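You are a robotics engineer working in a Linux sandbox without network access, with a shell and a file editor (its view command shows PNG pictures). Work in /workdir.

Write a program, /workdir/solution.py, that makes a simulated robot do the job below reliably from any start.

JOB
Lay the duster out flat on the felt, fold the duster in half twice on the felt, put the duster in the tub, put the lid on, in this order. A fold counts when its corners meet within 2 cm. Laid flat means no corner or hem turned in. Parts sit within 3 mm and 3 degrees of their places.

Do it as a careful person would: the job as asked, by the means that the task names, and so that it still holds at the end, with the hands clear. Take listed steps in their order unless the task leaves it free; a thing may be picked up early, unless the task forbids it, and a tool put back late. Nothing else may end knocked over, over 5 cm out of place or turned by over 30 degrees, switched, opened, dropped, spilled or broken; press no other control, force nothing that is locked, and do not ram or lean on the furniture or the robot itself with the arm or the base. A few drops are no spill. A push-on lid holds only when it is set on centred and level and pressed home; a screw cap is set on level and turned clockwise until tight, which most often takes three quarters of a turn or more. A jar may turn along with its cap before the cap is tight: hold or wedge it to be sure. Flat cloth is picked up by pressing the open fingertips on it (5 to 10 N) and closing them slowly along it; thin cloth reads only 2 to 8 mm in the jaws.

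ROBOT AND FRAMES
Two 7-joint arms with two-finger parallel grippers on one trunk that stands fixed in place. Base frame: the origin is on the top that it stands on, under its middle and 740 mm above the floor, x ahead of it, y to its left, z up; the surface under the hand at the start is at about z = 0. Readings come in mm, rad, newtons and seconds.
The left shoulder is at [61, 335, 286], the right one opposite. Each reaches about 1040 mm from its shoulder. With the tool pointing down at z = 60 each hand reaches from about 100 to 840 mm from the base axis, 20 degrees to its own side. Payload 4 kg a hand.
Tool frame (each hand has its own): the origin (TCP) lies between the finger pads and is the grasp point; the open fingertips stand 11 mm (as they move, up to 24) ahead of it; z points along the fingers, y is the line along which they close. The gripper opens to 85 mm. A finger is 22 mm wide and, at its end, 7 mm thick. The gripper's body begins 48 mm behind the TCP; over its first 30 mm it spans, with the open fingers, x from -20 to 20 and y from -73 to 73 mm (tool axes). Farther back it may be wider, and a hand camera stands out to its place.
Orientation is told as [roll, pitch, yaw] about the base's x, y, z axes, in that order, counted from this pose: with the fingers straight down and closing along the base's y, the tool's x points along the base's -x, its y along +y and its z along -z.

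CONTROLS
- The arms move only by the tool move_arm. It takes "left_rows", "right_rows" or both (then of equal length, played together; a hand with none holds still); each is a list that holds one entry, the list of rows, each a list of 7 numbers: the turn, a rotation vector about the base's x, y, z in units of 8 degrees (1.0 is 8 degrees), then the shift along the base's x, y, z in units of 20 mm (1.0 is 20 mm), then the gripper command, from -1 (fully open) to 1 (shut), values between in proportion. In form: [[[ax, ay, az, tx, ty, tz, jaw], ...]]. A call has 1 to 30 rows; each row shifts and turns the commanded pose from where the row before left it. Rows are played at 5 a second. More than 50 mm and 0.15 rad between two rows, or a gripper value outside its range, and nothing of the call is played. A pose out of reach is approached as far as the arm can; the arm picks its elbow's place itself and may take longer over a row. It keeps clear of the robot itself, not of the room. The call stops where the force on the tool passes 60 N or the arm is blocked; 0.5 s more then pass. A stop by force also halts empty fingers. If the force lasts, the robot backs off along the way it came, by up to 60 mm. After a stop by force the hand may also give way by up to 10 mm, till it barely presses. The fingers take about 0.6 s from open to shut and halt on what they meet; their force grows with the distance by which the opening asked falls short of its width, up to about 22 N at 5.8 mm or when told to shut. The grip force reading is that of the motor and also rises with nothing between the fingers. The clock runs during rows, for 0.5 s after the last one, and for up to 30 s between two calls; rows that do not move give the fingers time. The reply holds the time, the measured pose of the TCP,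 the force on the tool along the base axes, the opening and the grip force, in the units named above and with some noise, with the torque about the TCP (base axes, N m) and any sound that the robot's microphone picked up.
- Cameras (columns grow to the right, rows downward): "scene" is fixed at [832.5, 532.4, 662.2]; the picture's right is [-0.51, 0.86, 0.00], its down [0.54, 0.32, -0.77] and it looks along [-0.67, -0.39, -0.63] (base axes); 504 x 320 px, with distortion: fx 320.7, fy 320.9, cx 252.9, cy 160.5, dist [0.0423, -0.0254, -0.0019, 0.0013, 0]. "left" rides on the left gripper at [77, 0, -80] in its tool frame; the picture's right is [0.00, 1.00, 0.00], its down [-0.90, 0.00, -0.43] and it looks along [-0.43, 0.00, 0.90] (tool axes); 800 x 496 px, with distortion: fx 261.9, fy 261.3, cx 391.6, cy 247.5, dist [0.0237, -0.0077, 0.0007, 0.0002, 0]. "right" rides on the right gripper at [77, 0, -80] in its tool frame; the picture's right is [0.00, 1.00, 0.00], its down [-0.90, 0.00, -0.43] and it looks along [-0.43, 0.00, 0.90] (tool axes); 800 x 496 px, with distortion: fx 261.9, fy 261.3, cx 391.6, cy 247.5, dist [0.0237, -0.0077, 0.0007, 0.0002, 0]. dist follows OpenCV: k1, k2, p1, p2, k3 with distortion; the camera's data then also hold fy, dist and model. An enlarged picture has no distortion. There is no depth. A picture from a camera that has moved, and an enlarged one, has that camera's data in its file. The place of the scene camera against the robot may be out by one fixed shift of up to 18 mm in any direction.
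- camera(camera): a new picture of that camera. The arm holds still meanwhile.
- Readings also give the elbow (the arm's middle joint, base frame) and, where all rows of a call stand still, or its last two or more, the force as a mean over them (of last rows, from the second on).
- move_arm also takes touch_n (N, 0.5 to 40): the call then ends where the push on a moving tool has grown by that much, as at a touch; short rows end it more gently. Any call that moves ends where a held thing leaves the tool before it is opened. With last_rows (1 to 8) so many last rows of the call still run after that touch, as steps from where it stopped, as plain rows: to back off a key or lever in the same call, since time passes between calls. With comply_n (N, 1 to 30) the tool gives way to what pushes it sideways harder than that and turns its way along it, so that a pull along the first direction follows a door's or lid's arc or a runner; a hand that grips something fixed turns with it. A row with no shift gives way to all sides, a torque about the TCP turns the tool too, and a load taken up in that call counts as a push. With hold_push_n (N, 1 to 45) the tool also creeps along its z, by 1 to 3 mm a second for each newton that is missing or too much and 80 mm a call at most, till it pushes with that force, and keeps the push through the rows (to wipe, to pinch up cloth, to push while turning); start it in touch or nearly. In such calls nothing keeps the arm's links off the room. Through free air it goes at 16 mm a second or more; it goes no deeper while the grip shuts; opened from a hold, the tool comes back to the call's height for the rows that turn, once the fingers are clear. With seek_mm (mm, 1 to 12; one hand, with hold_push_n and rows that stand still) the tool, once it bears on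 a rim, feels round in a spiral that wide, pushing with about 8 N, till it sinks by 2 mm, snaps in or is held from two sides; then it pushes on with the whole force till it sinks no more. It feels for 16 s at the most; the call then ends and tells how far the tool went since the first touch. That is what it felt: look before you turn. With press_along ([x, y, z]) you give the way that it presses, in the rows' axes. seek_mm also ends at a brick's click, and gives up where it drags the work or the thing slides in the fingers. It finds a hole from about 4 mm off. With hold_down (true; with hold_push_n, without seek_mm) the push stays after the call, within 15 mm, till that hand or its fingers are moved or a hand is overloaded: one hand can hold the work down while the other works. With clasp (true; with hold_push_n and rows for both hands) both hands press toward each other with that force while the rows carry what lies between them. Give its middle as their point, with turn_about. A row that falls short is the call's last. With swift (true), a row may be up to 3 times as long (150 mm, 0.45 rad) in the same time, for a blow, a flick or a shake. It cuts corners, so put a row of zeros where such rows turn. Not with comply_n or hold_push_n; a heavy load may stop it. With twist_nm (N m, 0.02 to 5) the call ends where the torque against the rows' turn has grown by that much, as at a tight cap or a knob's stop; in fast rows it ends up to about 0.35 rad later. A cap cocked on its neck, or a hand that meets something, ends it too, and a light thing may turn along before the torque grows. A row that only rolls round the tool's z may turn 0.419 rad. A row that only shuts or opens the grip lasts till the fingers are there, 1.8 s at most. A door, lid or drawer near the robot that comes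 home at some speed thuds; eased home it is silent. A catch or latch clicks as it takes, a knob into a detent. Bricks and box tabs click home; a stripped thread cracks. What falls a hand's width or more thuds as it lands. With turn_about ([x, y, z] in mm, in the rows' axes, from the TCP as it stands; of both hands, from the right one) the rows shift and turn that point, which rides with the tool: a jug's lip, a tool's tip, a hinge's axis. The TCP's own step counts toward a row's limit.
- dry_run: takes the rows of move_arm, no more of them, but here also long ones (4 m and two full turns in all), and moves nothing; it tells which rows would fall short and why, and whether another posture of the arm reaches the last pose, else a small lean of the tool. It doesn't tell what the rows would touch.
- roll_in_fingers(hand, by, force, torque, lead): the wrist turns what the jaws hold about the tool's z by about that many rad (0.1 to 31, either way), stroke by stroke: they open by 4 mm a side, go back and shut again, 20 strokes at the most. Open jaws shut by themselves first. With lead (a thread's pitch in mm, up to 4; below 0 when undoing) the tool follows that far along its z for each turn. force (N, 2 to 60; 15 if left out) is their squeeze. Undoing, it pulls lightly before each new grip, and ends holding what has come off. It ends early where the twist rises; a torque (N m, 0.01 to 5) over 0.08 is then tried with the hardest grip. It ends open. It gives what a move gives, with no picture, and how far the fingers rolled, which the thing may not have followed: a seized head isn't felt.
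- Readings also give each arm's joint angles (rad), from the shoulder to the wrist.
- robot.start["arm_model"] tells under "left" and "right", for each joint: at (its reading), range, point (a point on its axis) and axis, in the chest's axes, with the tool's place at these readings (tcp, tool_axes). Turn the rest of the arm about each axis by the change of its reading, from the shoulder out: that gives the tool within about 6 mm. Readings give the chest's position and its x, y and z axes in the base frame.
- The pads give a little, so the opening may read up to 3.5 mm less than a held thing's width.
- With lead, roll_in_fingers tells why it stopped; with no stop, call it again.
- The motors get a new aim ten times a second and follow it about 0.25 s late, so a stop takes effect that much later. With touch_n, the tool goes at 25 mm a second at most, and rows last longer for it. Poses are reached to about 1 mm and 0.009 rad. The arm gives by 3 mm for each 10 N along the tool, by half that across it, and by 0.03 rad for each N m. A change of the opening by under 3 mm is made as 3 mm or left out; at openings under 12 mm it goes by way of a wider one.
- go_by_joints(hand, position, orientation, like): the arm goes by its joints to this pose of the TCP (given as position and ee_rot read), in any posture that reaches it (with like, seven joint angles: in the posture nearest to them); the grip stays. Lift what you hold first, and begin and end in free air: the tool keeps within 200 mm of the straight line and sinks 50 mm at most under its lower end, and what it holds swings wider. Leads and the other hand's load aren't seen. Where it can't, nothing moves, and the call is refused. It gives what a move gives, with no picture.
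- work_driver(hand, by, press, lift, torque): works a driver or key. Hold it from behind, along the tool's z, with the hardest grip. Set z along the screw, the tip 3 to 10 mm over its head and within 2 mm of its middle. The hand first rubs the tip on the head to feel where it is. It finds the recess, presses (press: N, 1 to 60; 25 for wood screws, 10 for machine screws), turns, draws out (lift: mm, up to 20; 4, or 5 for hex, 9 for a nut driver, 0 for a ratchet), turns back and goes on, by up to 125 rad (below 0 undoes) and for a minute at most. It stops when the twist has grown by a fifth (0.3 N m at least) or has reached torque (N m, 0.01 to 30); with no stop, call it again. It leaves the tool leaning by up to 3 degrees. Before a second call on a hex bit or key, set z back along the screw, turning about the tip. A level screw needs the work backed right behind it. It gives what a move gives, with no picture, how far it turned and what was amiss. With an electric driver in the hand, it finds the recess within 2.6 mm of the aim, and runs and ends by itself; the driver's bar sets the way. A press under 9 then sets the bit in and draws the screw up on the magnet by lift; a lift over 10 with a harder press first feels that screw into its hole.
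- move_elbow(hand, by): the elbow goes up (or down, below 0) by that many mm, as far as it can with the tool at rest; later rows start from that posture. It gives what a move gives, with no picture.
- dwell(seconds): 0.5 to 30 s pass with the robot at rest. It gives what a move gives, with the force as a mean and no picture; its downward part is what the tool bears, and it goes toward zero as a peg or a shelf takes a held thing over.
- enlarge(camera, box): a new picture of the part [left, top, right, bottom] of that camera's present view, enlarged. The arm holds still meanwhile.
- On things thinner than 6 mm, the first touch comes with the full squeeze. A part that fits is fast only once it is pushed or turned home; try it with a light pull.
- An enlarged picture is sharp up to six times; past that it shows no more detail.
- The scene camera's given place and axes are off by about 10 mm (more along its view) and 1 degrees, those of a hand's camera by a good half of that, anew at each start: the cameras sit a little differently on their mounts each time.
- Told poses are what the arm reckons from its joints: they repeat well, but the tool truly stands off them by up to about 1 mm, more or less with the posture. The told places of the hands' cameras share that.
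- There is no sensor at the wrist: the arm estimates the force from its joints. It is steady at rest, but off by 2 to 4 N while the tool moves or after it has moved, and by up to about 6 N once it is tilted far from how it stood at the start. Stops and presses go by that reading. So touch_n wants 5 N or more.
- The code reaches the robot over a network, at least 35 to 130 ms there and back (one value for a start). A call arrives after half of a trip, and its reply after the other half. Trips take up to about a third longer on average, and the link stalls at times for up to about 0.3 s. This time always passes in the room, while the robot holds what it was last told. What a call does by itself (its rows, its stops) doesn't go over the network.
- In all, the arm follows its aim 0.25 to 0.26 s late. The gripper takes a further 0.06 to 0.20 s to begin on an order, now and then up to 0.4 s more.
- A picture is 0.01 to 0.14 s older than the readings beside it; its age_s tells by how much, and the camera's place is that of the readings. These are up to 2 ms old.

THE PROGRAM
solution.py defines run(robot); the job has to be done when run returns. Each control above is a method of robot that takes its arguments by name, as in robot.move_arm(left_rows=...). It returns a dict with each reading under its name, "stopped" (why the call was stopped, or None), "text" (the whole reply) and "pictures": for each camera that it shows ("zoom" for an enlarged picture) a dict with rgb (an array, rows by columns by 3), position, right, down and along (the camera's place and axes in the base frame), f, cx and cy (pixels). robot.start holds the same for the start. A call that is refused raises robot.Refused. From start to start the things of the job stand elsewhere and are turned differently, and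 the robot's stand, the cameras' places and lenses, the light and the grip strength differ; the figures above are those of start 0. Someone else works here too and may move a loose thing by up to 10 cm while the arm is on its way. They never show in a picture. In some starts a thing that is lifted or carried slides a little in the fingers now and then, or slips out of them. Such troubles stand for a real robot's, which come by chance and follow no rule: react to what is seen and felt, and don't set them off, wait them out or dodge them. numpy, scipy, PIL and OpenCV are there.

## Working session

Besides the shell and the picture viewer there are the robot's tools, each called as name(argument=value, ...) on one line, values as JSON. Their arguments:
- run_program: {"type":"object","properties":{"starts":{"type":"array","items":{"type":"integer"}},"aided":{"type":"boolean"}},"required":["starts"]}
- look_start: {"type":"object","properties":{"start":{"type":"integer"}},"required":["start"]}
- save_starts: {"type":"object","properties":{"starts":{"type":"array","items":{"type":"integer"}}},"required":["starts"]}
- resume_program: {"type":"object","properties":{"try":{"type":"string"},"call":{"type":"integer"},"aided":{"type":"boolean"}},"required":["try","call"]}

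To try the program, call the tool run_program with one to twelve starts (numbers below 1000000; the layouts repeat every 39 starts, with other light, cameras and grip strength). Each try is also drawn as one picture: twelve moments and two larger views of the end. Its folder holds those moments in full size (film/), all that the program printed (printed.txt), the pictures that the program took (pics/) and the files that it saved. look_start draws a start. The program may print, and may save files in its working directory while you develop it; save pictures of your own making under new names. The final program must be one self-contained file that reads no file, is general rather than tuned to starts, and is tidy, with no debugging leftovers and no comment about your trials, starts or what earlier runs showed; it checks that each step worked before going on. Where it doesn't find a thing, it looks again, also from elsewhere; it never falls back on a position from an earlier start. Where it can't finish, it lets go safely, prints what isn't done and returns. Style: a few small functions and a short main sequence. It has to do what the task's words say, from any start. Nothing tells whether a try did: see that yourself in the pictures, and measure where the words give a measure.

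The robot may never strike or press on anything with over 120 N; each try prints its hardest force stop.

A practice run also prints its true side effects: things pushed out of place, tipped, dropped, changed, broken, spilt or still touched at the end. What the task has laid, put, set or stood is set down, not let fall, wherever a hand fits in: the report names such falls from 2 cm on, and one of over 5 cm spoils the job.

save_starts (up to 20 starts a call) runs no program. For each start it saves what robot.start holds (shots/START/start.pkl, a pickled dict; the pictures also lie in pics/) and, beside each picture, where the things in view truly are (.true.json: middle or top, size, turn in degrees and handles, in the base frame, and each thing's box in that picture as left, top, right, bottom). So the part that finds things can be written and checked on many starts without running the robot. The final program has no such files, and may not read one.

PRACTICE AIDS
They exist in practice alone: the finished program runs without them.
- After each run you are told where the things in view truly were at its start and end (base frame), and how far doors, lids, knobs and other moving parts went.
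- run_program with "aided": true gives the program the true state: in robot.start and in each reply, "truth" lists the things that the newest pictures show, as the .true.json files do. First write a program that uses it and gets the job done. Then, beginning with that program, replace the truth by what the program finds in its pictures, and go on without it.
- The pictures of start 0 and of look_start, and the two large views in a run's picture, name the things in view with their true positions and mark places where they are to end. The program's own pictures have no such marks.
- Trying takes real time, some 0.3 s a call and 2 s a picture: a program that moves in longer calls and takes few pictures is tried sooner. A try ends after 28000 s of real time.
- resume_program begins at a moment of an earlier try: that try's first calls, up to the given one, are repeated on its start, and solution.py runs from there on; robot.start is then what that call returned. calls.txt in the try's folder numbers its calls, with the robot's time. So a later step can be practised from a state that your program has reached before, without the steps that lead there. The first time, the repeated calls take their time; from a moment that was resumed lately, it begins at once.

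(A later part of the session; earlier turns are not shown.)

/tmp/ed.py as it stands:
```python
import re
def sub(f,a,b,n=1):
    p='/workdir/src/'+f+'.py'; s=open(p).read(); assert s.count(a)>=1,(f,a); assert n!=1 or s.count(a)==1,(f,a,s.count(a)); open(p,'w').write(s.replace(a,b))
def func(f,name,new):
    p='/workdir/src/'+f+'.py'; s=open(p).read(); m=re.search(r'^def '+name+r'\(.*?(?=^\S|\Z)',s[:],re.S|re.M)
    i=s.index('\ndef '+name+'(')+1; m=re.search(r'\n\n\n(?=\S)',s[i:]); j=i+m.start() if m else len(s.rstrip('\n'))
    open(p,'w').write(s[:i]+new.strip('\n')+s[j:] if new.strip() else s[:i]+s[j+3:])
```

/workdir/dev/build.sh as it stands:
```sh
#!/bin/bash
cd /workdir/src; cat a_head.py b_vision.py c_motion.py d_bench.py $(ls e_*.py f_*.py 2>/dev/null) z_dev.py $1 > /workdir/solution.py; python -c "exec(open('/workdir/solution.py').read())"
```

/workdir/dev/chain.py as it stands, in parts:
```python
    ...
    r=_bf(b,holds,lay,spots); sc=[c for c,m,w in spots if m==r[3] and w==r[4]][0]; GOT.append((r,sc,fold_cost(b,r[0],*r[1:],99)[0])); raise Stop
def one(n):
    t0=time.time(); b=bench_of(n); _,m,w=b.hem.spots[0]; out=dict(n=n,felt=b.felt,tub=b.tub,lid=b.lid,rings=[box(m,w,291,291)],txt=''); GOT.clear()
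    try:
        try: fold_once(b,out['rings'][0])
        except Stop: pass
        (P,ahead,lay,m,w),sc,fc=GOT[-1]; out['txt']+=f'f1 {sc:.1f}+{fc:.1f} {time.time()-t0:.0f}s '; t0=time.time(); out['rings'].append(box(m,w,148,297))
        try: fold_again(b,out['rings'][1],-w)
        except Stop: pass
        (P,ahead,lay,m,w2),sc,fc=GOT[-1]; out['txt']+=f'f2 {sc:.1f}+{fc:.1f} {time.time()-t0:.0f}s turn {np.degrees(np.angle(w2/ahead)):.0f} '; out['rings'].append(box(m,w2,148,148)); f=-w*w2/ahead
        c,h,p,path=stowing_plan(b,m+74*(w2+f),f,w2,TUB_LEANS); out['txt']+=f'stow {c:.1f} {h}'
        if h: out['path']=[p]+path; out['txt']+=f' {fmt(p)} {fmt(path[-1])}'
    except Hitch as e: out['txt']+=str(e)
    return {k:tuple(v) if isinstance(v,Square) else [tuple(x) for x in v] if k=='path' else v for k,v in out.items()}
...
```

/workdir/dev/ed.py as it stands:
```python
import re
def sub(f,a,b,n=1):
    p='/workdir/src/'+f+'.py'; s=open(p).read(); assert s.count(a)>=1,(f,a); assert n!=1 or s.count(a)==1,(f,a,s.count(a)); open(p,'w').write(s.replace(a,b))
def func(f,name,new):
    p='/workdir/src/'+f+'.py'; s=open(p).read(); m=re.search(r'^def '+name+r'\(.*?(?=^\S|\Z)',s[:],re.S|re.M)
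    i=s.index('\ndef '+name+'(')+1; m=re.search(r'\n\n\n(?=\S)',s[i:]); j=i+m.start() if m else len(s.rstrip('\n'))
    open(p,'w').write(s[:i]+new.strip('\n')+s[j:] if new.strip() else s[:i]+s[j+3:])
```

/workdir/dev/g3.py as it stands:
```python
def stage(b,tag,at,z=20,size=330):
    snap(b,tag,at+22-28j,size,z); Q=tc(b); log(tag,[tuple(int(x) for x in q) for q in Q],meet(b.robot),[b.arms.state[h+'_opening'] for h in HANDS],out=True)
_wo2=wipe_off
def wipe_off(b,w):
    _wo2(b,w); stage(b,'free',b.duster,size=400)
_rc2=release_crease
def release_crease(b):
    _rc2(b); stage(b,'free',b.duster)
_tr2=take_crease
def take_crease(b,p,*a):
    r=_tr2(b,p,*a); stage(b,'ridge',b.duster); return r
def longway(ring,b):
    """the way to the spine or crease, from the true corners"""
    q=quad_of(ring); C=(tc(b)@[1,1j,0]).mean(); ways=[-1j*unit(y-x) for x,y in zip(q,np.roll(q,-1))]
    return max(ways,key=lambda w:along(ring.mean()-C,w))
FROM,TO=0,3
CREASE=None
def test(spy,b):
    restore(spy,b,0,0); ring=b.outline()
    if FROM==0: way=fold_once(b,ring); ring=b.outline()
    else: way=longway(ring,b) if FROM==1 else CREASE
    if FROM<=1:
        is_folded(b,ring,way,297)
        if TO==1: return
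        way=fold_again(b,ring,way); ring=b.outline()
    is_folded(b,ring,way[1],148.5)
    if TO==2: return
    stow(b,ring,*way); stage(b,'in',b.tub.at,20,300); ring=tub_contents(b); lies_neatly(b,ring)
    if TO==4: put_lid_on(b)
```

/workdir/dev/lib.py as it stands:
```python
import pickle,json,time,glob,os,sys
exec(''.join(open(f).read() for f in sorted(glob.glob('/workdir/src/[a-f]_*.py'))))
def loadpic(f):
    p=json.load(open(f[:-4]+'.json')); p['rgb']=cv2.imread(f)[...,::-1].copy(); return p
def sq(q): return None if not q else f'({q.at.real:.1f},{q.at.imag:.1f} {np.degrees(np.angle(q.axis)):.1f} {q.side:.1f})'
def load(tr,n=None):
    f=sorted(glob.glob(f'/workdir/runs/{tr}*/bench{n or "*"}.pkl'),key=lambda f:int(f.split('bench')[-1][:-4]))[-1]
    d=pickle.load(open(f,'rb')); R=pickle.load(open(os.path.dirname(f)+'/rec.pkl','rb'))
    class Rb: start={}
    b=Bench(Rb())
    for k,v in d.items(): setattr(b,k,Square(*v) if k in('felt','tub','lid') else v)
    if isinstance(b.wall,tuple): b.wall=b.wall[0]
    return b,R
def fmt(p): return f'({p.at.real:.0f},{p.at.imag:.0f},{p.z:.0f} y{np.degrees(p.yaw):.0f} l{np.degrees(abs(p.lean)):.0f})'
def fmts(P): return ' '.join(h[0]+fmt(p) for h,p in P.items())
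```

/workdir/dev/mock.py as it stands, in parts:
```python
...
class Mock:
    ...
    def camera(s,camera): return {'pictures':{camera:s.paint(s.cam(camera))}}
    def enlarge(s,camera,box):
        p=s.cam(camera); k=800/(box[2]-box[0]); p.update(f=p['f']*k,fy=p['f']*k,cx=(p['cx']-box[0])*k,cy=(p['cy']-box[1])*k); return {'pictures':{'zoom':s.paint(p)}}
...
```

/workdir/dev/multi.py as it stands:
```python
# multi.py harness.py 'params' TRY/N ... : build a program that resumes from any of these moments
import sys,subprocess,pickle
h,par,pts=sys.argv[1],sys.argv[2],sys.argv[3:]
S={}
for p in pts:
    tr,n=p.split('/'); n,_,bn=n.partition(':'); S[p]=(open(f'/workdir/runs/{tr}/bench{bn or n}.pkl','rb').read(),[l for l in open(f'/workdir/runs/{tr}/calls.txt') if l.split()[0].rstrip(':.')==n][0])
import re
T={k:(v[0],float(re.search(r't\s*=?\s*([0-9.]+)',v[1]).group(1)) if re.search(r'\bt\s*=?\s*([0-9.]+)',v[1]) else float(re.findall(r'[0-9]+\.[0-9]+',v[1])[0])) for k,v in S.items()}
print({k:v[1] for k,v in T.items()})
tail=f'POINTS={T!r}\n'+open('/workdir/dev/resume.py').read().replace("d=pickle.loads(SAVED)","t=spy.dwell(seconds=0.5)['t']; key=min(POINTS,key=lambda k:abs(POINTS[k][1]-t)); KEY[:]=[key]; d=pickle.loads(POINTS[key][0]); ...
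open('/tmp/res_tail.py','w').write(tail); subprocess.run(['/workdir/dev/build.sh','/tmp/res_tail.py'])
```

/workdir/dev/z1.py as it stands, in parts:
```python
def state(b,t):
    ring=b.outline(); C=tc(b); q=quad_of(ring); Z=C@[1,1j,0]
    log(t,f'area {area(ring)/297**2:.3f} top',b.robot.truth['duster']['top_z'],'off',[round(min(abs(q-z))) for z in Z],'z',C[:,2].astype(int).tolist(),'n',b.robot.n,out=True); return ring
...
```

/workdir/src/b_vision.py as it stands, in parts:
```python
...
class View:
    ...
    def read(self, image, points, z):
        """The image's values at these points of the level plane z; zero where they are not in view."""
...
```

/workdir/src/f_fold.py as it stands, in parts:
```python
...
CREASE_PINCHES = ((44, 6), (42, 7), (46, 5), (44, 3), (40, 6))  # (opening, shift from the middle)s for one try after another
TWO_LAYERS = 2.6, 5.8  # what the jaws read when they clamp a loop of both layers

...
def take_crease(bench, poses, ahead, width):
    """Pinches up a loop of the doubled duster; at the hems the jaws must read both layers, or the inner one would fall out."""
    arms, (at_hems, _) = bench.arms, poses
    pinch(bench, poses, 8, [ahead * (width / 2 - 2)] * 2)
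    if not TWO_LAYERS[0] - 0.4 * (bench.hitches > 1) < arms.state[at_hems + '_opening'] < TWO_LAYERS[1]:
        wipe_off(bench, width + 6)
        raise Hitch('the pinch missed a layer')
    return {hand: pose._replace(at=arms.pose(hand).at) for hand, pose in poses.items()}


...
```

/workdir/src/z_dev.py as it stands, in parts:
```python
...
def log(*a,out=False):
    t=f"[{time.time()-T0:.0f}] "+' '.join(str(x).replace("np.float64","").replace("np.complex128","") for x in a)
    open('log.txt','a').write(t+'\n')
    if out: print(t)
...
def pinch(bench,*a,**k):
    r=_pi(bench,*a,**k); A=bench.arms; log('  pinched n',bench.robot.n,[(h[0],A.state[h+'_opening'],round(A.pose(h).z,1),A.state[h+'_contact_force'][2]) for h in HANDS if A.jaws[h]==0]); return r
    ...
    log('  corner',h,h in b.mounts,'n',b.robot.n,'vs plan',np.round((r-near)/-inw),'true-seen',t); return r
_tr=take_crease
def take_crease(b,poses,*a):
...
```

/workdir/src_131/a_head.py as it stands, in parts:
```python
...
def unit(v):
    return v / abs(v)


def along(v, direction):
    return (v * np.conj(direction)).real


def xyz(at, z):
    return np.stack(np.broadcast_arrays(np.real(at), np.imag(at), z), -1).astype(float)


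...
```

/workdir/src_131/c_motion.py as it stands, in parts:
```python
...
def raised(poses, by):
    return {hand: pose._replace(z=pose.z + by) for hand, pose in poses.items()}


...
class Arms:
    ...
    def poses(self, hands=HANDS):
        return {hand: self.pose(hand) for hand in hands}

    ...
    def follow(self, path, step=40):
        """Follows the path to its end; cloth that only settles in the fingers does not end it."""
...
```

```bash
cd /workdir; (N=8 timeout 300 python dev/mock.py 5 2>&1 | tail -8); sed -i 's/^def one(n):/def one(n):/' dev/chain.py; timeout 500 python dev/chain.py 1 8 4 20 25 7 2 0; python dev/multi.py g3.py 'FROM,TO=1,2' 109_start61/154:25
```

```text
== start 5
[30] HITCH 103 a corner stays tucked under
[32] EXC SystemError('enough') [('run', 1617), ('fold_and_stow', 1473), ('flatten', 1101), ('has_time', 493), ('g', 1640), ('dwell', 33)]
[32] end t 240.0 calls 169 [(0.19), (0.4), (0.98), (1.0), (0.49), (0.24), (0.24)]
1 f1 14.7+1.2 4s the hands do not reach to fold the duster
8 f1 14.7+0.5 21s the hands do not reach to fold the duster
4 f1 1.5+0.6 5s f2 2.7+6.7 2s turn 0 stow 14.0 left (198,12,0 y-225 l2) (5,-214,14 y-225 l29)
20 f1 3.8+1.4 8s f2 12.7+0.7 4s turn 0 stow 11.3 left (286,207,0 y-120 l34) (722,360,14 y-262 l0)
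25 f1 4.9+0.8 12s f2 19.9+0.6 6s turn -30 stow 10.4 right (282,134,0 y-150 l2) (674,271,14 y-270 l29)
7 f1 4.9+3.0 9s f2 3.1+1.5 5s turn 0 stow 3.6 left (427,348,0 y-120 l2) (818,509,14 y-261 l14)
2 f1 3.6+1.4 20s f2 2.7+2.2 3s turn 0 stow 3.6 left (449,350,0 y-210 l2) (844,470,14 y-269 l23)
0 f1 5.1+2.4 19s f2 10.3+0.3 4s turn 30 stow 8.1 right (212,-10,0 y-30 l2) (605,166,14 y-277 l9)
{'109_start61/154:25': 290.9}
```

resume_program(try="109_start61", call=154, aided=true)

```text
start 61: the program ran to its end; ended at 319 s after 16 calls; force stops 0; side effects: none; picture: runs/136_start61/film.png
truly, at the start (base frame, mm): duster middle [190.0, 95.0, 16.0], its own corners [[292.0, 111.0, 1.0], [260.0, 24.0, 6.0], [116.0, 127.0, 1.0], [179.0, 187.0, 1.0]], 27% lying open; felt top [474.0, 276.0, 0.0], turned 45.0 degrees; duster tub top [773.0, 429.0, 4.0], turned 51.0 degrees; tub middle [773.0, 429.0, 25.0], turned 51.0 degrees; tub lid middle [538.0, 570.0, 17.0], turned -167.0 degrees
truly, at the end (base frame, mm): duster middle [446.0, 283.0, 2.0], its own corners [[335.0, 404.0, 2.0], [426.0, 124.0, 1.0], [428.0, 125.0, 5.0], [342.0, 401.0, 3.0]], 50% lying open; felt top [474.0, 276.0, 0.0], turned 45.0 degrees; duster tub top [773.0, 429.0, 4.0], turned 51.0 degrees; tub middle [773.0, 429.0, 25.0], turned 51.0 degrees; tub lid middle [538.0, 570.0, 17.0], turned -167.0 degrees
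[5]   folded? 297 1 n5 len 152 wid 304 way 14 [295, 5, 291, 10, 292, 293] [(-151, -67), (-148, -65), (142, -68), (144, -78)]
[37] free [(335, 404, 2), (426, 124, 1), (428, 125, 5), (342, 401, 3)] [294, 5, 289, 8, 294, 289] [50.4, 50.0]
[37] EXC Hitch('the pinch missed a layer') [('test', 1823), ('fold_again', 1332), ('take_crease', 1809), ('take_crease', 1765), ('take_crease', 1315)]
[37] end t 318.8 calls 16 [(0.49)]
```

```bash
cd /workdir; cut -c1-200 runs/136_*/log.txt; grep -a -E 'best_fold|pinched|crease|ridge' runs/12[01]_*/log.txt | cut -c1-220; grep -a -B1 -A1 -E 'missed a layer' runs/132*/log.txt | cut -c1-200
```

```text
[1] 1 LONG dwell 292.1
[1] 109_start61/154:25 292.1
[5] #1 n5 t297 area 0.494 open 0.51 [(91, 1), (89, 3), (88, 2), (90, 6)]
[5]   folded? 297 1 n5 len 152 wid 304 way 14 [295, 5, 291, 10, 292, 293] [(-151, -67), (-148, -65), (142, -68), (144, -78)]
[8]   fold_spots 149 best 1.3 2s
[8]   best_fold r(383,280,0 y15 l0) l(500,311,0 y-165 l13) -> r(325,321,11 y15 l0) l(443,352,11 y-165 l13) 0s
[26]   pinched n 12 [('l', 2.0, (3.6), 7.6), ('r', 2.0, (1.8), 7.9)]
[26]   wipe [('r', 2.0, '(382,294,2 y15 l0)'), ('l', 2.0, '(498,324,4 y-165 l12)')]
[37] free [(335, 404, 2), (426, 124, 1), (428, 125, 5), (342, 401, 3)] [294, 5, 289, 8, 294, 289] [50.4, 50.0]
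[37] hitch: the pinch missed a layer ['fold_again', 'take_crease', 'take_crease', 'take_crease'] 16
[37] EXC Hitch('the pinch missed a layer') [('test', 1823), ('fold_again', 1332), ('take_crease', 1809), ('take_crease', 1765), ('take_crease', 1315)]
[37] end t 318.8 calls 16 [(0.49)]
runs/120_start61/log.txt:[79] (8, 0.0, 8, 1, 44) before [295, 5, 291, 10] pinched [255, 4, 250, 9] 2.8 up [246, 4, 241, 8] 2.8
runs/120_start61/log.txt:[164] (8, 0.0, 8, 0, 52) before [290, 7, 287, 9] pinched [248, 4, 226, 24] 3.2 up [236, 4, 211, 27] 3.2
runs/121_start61/log.txt:[9]   best_fold r(383,279,0 y14 l0) l(501,309,0 y-166 l13) -> r(325,321,11 y15 l0) l(443,352,11 y-165 l13) 0s
runs/121_start61/log.txt:[45]   pinched n 12 [('l', 2.4, (3.3), 7.8), ('r', 3.2, (1.5), 8.8)]
runs/121_start61/log.txt:[48] pinched [(338, 424, 2), (401, 171, 1), (401, 174, 5), (346, 423, 4)] [261, 5, 255, 8, 258, 258] [2.4, 3.2]
runs/132_start83/log.txt-[565]   wipe [('l', 2.4, '(334,82,2 y-169 l0)'), ('r', 2.7, '(216,64,4 y10 l13)')]
runs/132_start83/log.txt:[582] hitch: the pinch missed a layer ['fold_and_stow', 'fold_again', 'take_crease', 'take_crease'] 161
runs/132_start83/log.txt:[582] HITCH 161 the pinch missed a layer
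runs/132_start83/log.txt-[593] #8 n170 t350 area 0.478 open 0.49 [(84, 3), (96, 0), (89, 4), (86, 3)]
--
runs/132_start83/log.txt-[618]   wipe [('l', 2.4, '(337,75,2 y-170 l1)'), ('r', 2.7, '(222,57,4 y10 l13)')]
runs/132_start83/log.txt:[630] hitch: the pinch missed a layer ['fold_and_stow', 'fold_again', 'take_crease', 'take_crease'] 180
runs/132_start83/log.txt:[630] HITCH 180 the pinch missed a layer
runs/132_start83/log.txt-[638] #9 n189 t388 area 0.479 open 0.49 [(83, 3), (95, 0), (88, 4), (87, 2)]
--
runs/132_start83/log.txt-[664]   wipe [('l', 2.0, '(337,71,2 y-171 l1)'), ('r', 3.2, '(220,58,4 y8 l13)')]
runs/132_start83/log.txt:[676] hitch: the pinch missed a layer ['fold_and_stow', 'fold_again', 'take_crease', 'take_crease'] 196
runs/132_start83/log.txt:[676] HITCH 196 the pinch missed a layer
runs/132_start83/log.txt-[685] #10 n204 t425 area 0.476 open 0.49 [(84, 3), (95, 0), (88, 5), (86, 3)]
```

```bash
cd /workdir; cat > /tmp/e3.py <<'EOF'
exec(open('/workdir/dev/ed.py').read())
sub('f_fold','''    pinch(bench, poses, 8, [ahead * (width / 2 - 2)] * 2)
    if not TWO_LAYERS[0] - 0.4 * (bench.hitches > 1) < arms.state[at_hems + '_opening'] < TWO_LAYERS[1]:
        wipe_off''','''    pinch(bench, poses, 8, [ahead * (width / 2 - 2)] * 2)
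    arms.follow([raised(arms.poses(), 7)] * 2, 4)
    if arms.state[at_hems + '_opening'] < TWO_LAYERS - 0.4 * (bench.hitches > 2):
        arms.follow([raised(arms.poses(), -5)], 4)
        wipe_off''')
sub('f_fold',"TWO_LAYERS = 2.6, 5.8  # what the jaws read when they clamp a loop of both layers","TWO_LAYERS = 2.6  # the least that the jaws read when they clamp a loop of both layers")
s=open('/workdir/src/z_dev.py').read()
i=s.index('_tr=take_crease')
s=s[:i]+'''
ID={}
def tcs(b): d=b.robot.truth.get('duster'); return None if not d else np.array(d['own_corners'])@[1,1j,0]
_lf=lay_far_half
def lay_far_half(b,*a):
    Z=tcs(b)
    if Z is not None: ID['outer']=[int(np.argmin(abs(Z-p.at))) for p in b.arms.poses().values()]
    return _lf(b,*a)
def order(): return sorted(range(4),key=lambda k:((k not in ID['bottom'])*2+((k in ID['outer'])!=(k in ID['bottom']))))
_tr=take_crease
def take_crease(b,poses,ahead,width):
    Z0=tcs(b); at,fo=[p.at for p in poses.values()]; ac=unit(fo-at)
    if Z0 is not None:
        ID['bottom']=[k for k in range(4) if along(Z0[k]-at,ahead)>0]; ID.setdefault('outer',[0,1])
    f=lambda Z:None if Z is None else [(round(along(Z[k]-at,ahead)),round(along(Z[k]-at,ac))) for k in order()]
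    wo=wipe_off
    def tell(tag):
        b.robot.camera(camera='scene'); log(f'  crease {tag} n{b.robot.n} w{width} s{ID.get("shift")}',[(h[0],b.arms.state[h+'_opening'],round(abs(p.lean),2)) for h,p in poses.items()],f(Z0),'->',f(tcs(b)),out=True)
    globals()['wipe_off']=lambda *a:(tell('MISS'),wo(*a))
    try: held=_tr(b,poses,ahead,width)
    finally: globals()['wipe_off']=wo
    tell('ok'); return held
_fa=fold_again
def fold_again(b,*a):
    global CREASE_PINCHES
    if 'VARY' in globals(): CREASE_PINCHES=[VARY[np.random.default_rng(int(time.time()*1000)).integers(len(VARY))]]
    ID['shift']=CREASE_PINCHES[b.hitches%len(CREASE_PINCHES)][1]
    r=_fa(b,*a); ID['creases']=r; return r
def layers(b,ring):
    Z=tcs(b)
    if Z is None or 'creases' not in ID: return ''
    u,v=ID['creases']; D=abs(Z[:,None]-Z[None]).max(); tip=Z.mean()
    return f'SPREAD {D:.0f} '+str([(round(along(tip-Z[k],v)),round(along(tip-Z[k],u))) for k in order()])
_if2=is_folded
def is_folded(b,ring,way,width):
    r=_if2(b,ring,way,width)
    if width<200:
        log('  packet',int(r),f's{ID.get("shift")}',layers(b,ring),out=True)
        p=b.robot.start['pictures']['scene'] if 'scene' in b.robot.start.get('pictures',{}) else b.robot.camera(camera='scene')['pictures']['scene']
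        d=xyz(ring.mean(),5)-p['position']; q=d@p['along']; u=p['cx']+p['f']*(d@p['right'])/q; v=p['cy']+p['f']*(d@p['down'])/q; h=max(42,p['f']*115/q)
        try: cv2.imwrite(f'x{b.robot.n:04d}_packet.png',np.asarray(b.robot.enlarge(camera='scene',box=[int(max(0,u-h)),int(max(0,v-h*.64)),int(min(504,u+h)),int(min(320,v+h*.64))])['pictures']['zoom']['rgb'])[...,::-1])
        except b.robot.Refused: pass
        if b.robot.t<FORCE and ID.get('stowed') : return False
    return r
_ln2=lies_neatly
def lies_neatly(b,ring):
    r=_ln2(b,ring); ID['stowed']=True; Z=tcs(b)
    if Z is not None: log(f'  tubbed {int(r)} SPREAD {abs(Z[:,None]-Z[None]).max():.0f}',out=True)
    return r and b.robot.t>FORCE
FORCE=0
LIMIT=1500
'''
open('/workdir/src/z_dev.py','w').write(s)
EOF
python /tmp/e3.py; cat > /tmp/tail.py <<'EOF'
FORCE=1000
VARY=[(44,0),(44,3),(44,6),(44,9),(50,3),(50,6),(38,3),(38,6)]
EOF
bash dev/build.sh /tmp/tail.py; (N=8 timeout 300 python dev/mock.py 5 2>&1 | tail -8); python dev/multi.py g3.py 'FROM,TO=1,2;CREASE_PINCHES=[(44,3)]' 109_start61/154:25
```

```text
== start 5
[25] HITCH 103 a corner stays tucked under
[29] EXC SystemError('enough') [('run', 1619), ('fold_and_stow', 1475), ('flatten', 1101), ('has_time', 493), ('g', 1642), ('dwell', 33)]
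[29] end t 240.0 calls 169 [(0.19), (0.4), (0.98), (1.0), (0.49), (0.24), (0.24)]
{'109_start61/154:25': 290.9}
```

resume_program(try="109_start61", call=154, aided=true)

```text
start 61: the program ran to its end; ended at 321 s after 19 calls; force stops 0; side effects: none; picture: runs/137_start61/film.png
truly, at the start (base frame, mm): duster middle [190.0, 95.0, 16.0], its own corners [[292.0, 111.0, 1.0], [260.0, 24.0, 6.0], [116.0, 127.0, 1.0], [179.0, 187.0, 1.0]], 27% lying open; felt top [474.0, 276.0, 0.0], turned 45.0 degrees; duster tub top [773.0, 429.0, 4.0], turned 51.0 degrees; tub middle [773.0, 429.0, 25.0], turned 51.0 degrees; tub lid middle [538.0, 570.0, 17.0], turned -167.0 degrees
truly, at the end (base frame, mm): duster middle [447.0, 294.0, 3.0], its own corners [[342.0, 421.0, 2.0], [420.0, 139.0, 1.0], [425.0, 137.0, 5.0], [350.0, 418.0, 3.0]], 49% lying open; felt top [474.0, 276.0, 0.0], turned 45.0 degrees; duster tub top [773.0, 429.0, 4.0], turned 51.0 degrees; tub middle [773.0, 429.0, 25.0], turned 51.0 degrees; tub lid middle [538.0, 570.0, 17.0], turned -167.0 degrees
[7]   folded? 297 1 n5 len 152 wid 303 way 14 [295, 5, 291, 10, 292, 293] [(-151, -67), (-148, -65), (142, -68), (144, -78)]
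[41]   crease MISS n15 w44 s3 [('r', 2.0, (0.0)), ('l', 2.0, (0.22))] [(150, -13), (148, -3), (-143, -4), (-145, -6)] -> [(152, -11), (149, -3), (-110, -2), (-114, -3)]
[58] free [(342, 421, 2), (420, 139, 1), (425, 137, 5), (350, 418, 3)] [293, 7, 291, 9, 296, 288] [50.4, 50.0]
[58] EXC Hitch('the pinch missed a layer') [('test', 1870), ('fold_again', 1792), ('fold_again', 1334), ('take_crease', 1856), ('take_crease', 1784), ('take_crease', 1317)]
[58] end t 320.6 calls 19 [(0.49)]
```

```bash
cd /workdir; cat > /tmp/tail.py <<'EOF'
FORCE=1000
TWO_LAYERS=0.9
VARY=[(44,0),(44,3),(44,6),(44,9),(50,3),(50,6),(38,3),(38,6)]
EOF
bash dev/build.sh /tmp/tail.py; cp -r src src_138
```

```text
(no output)
```

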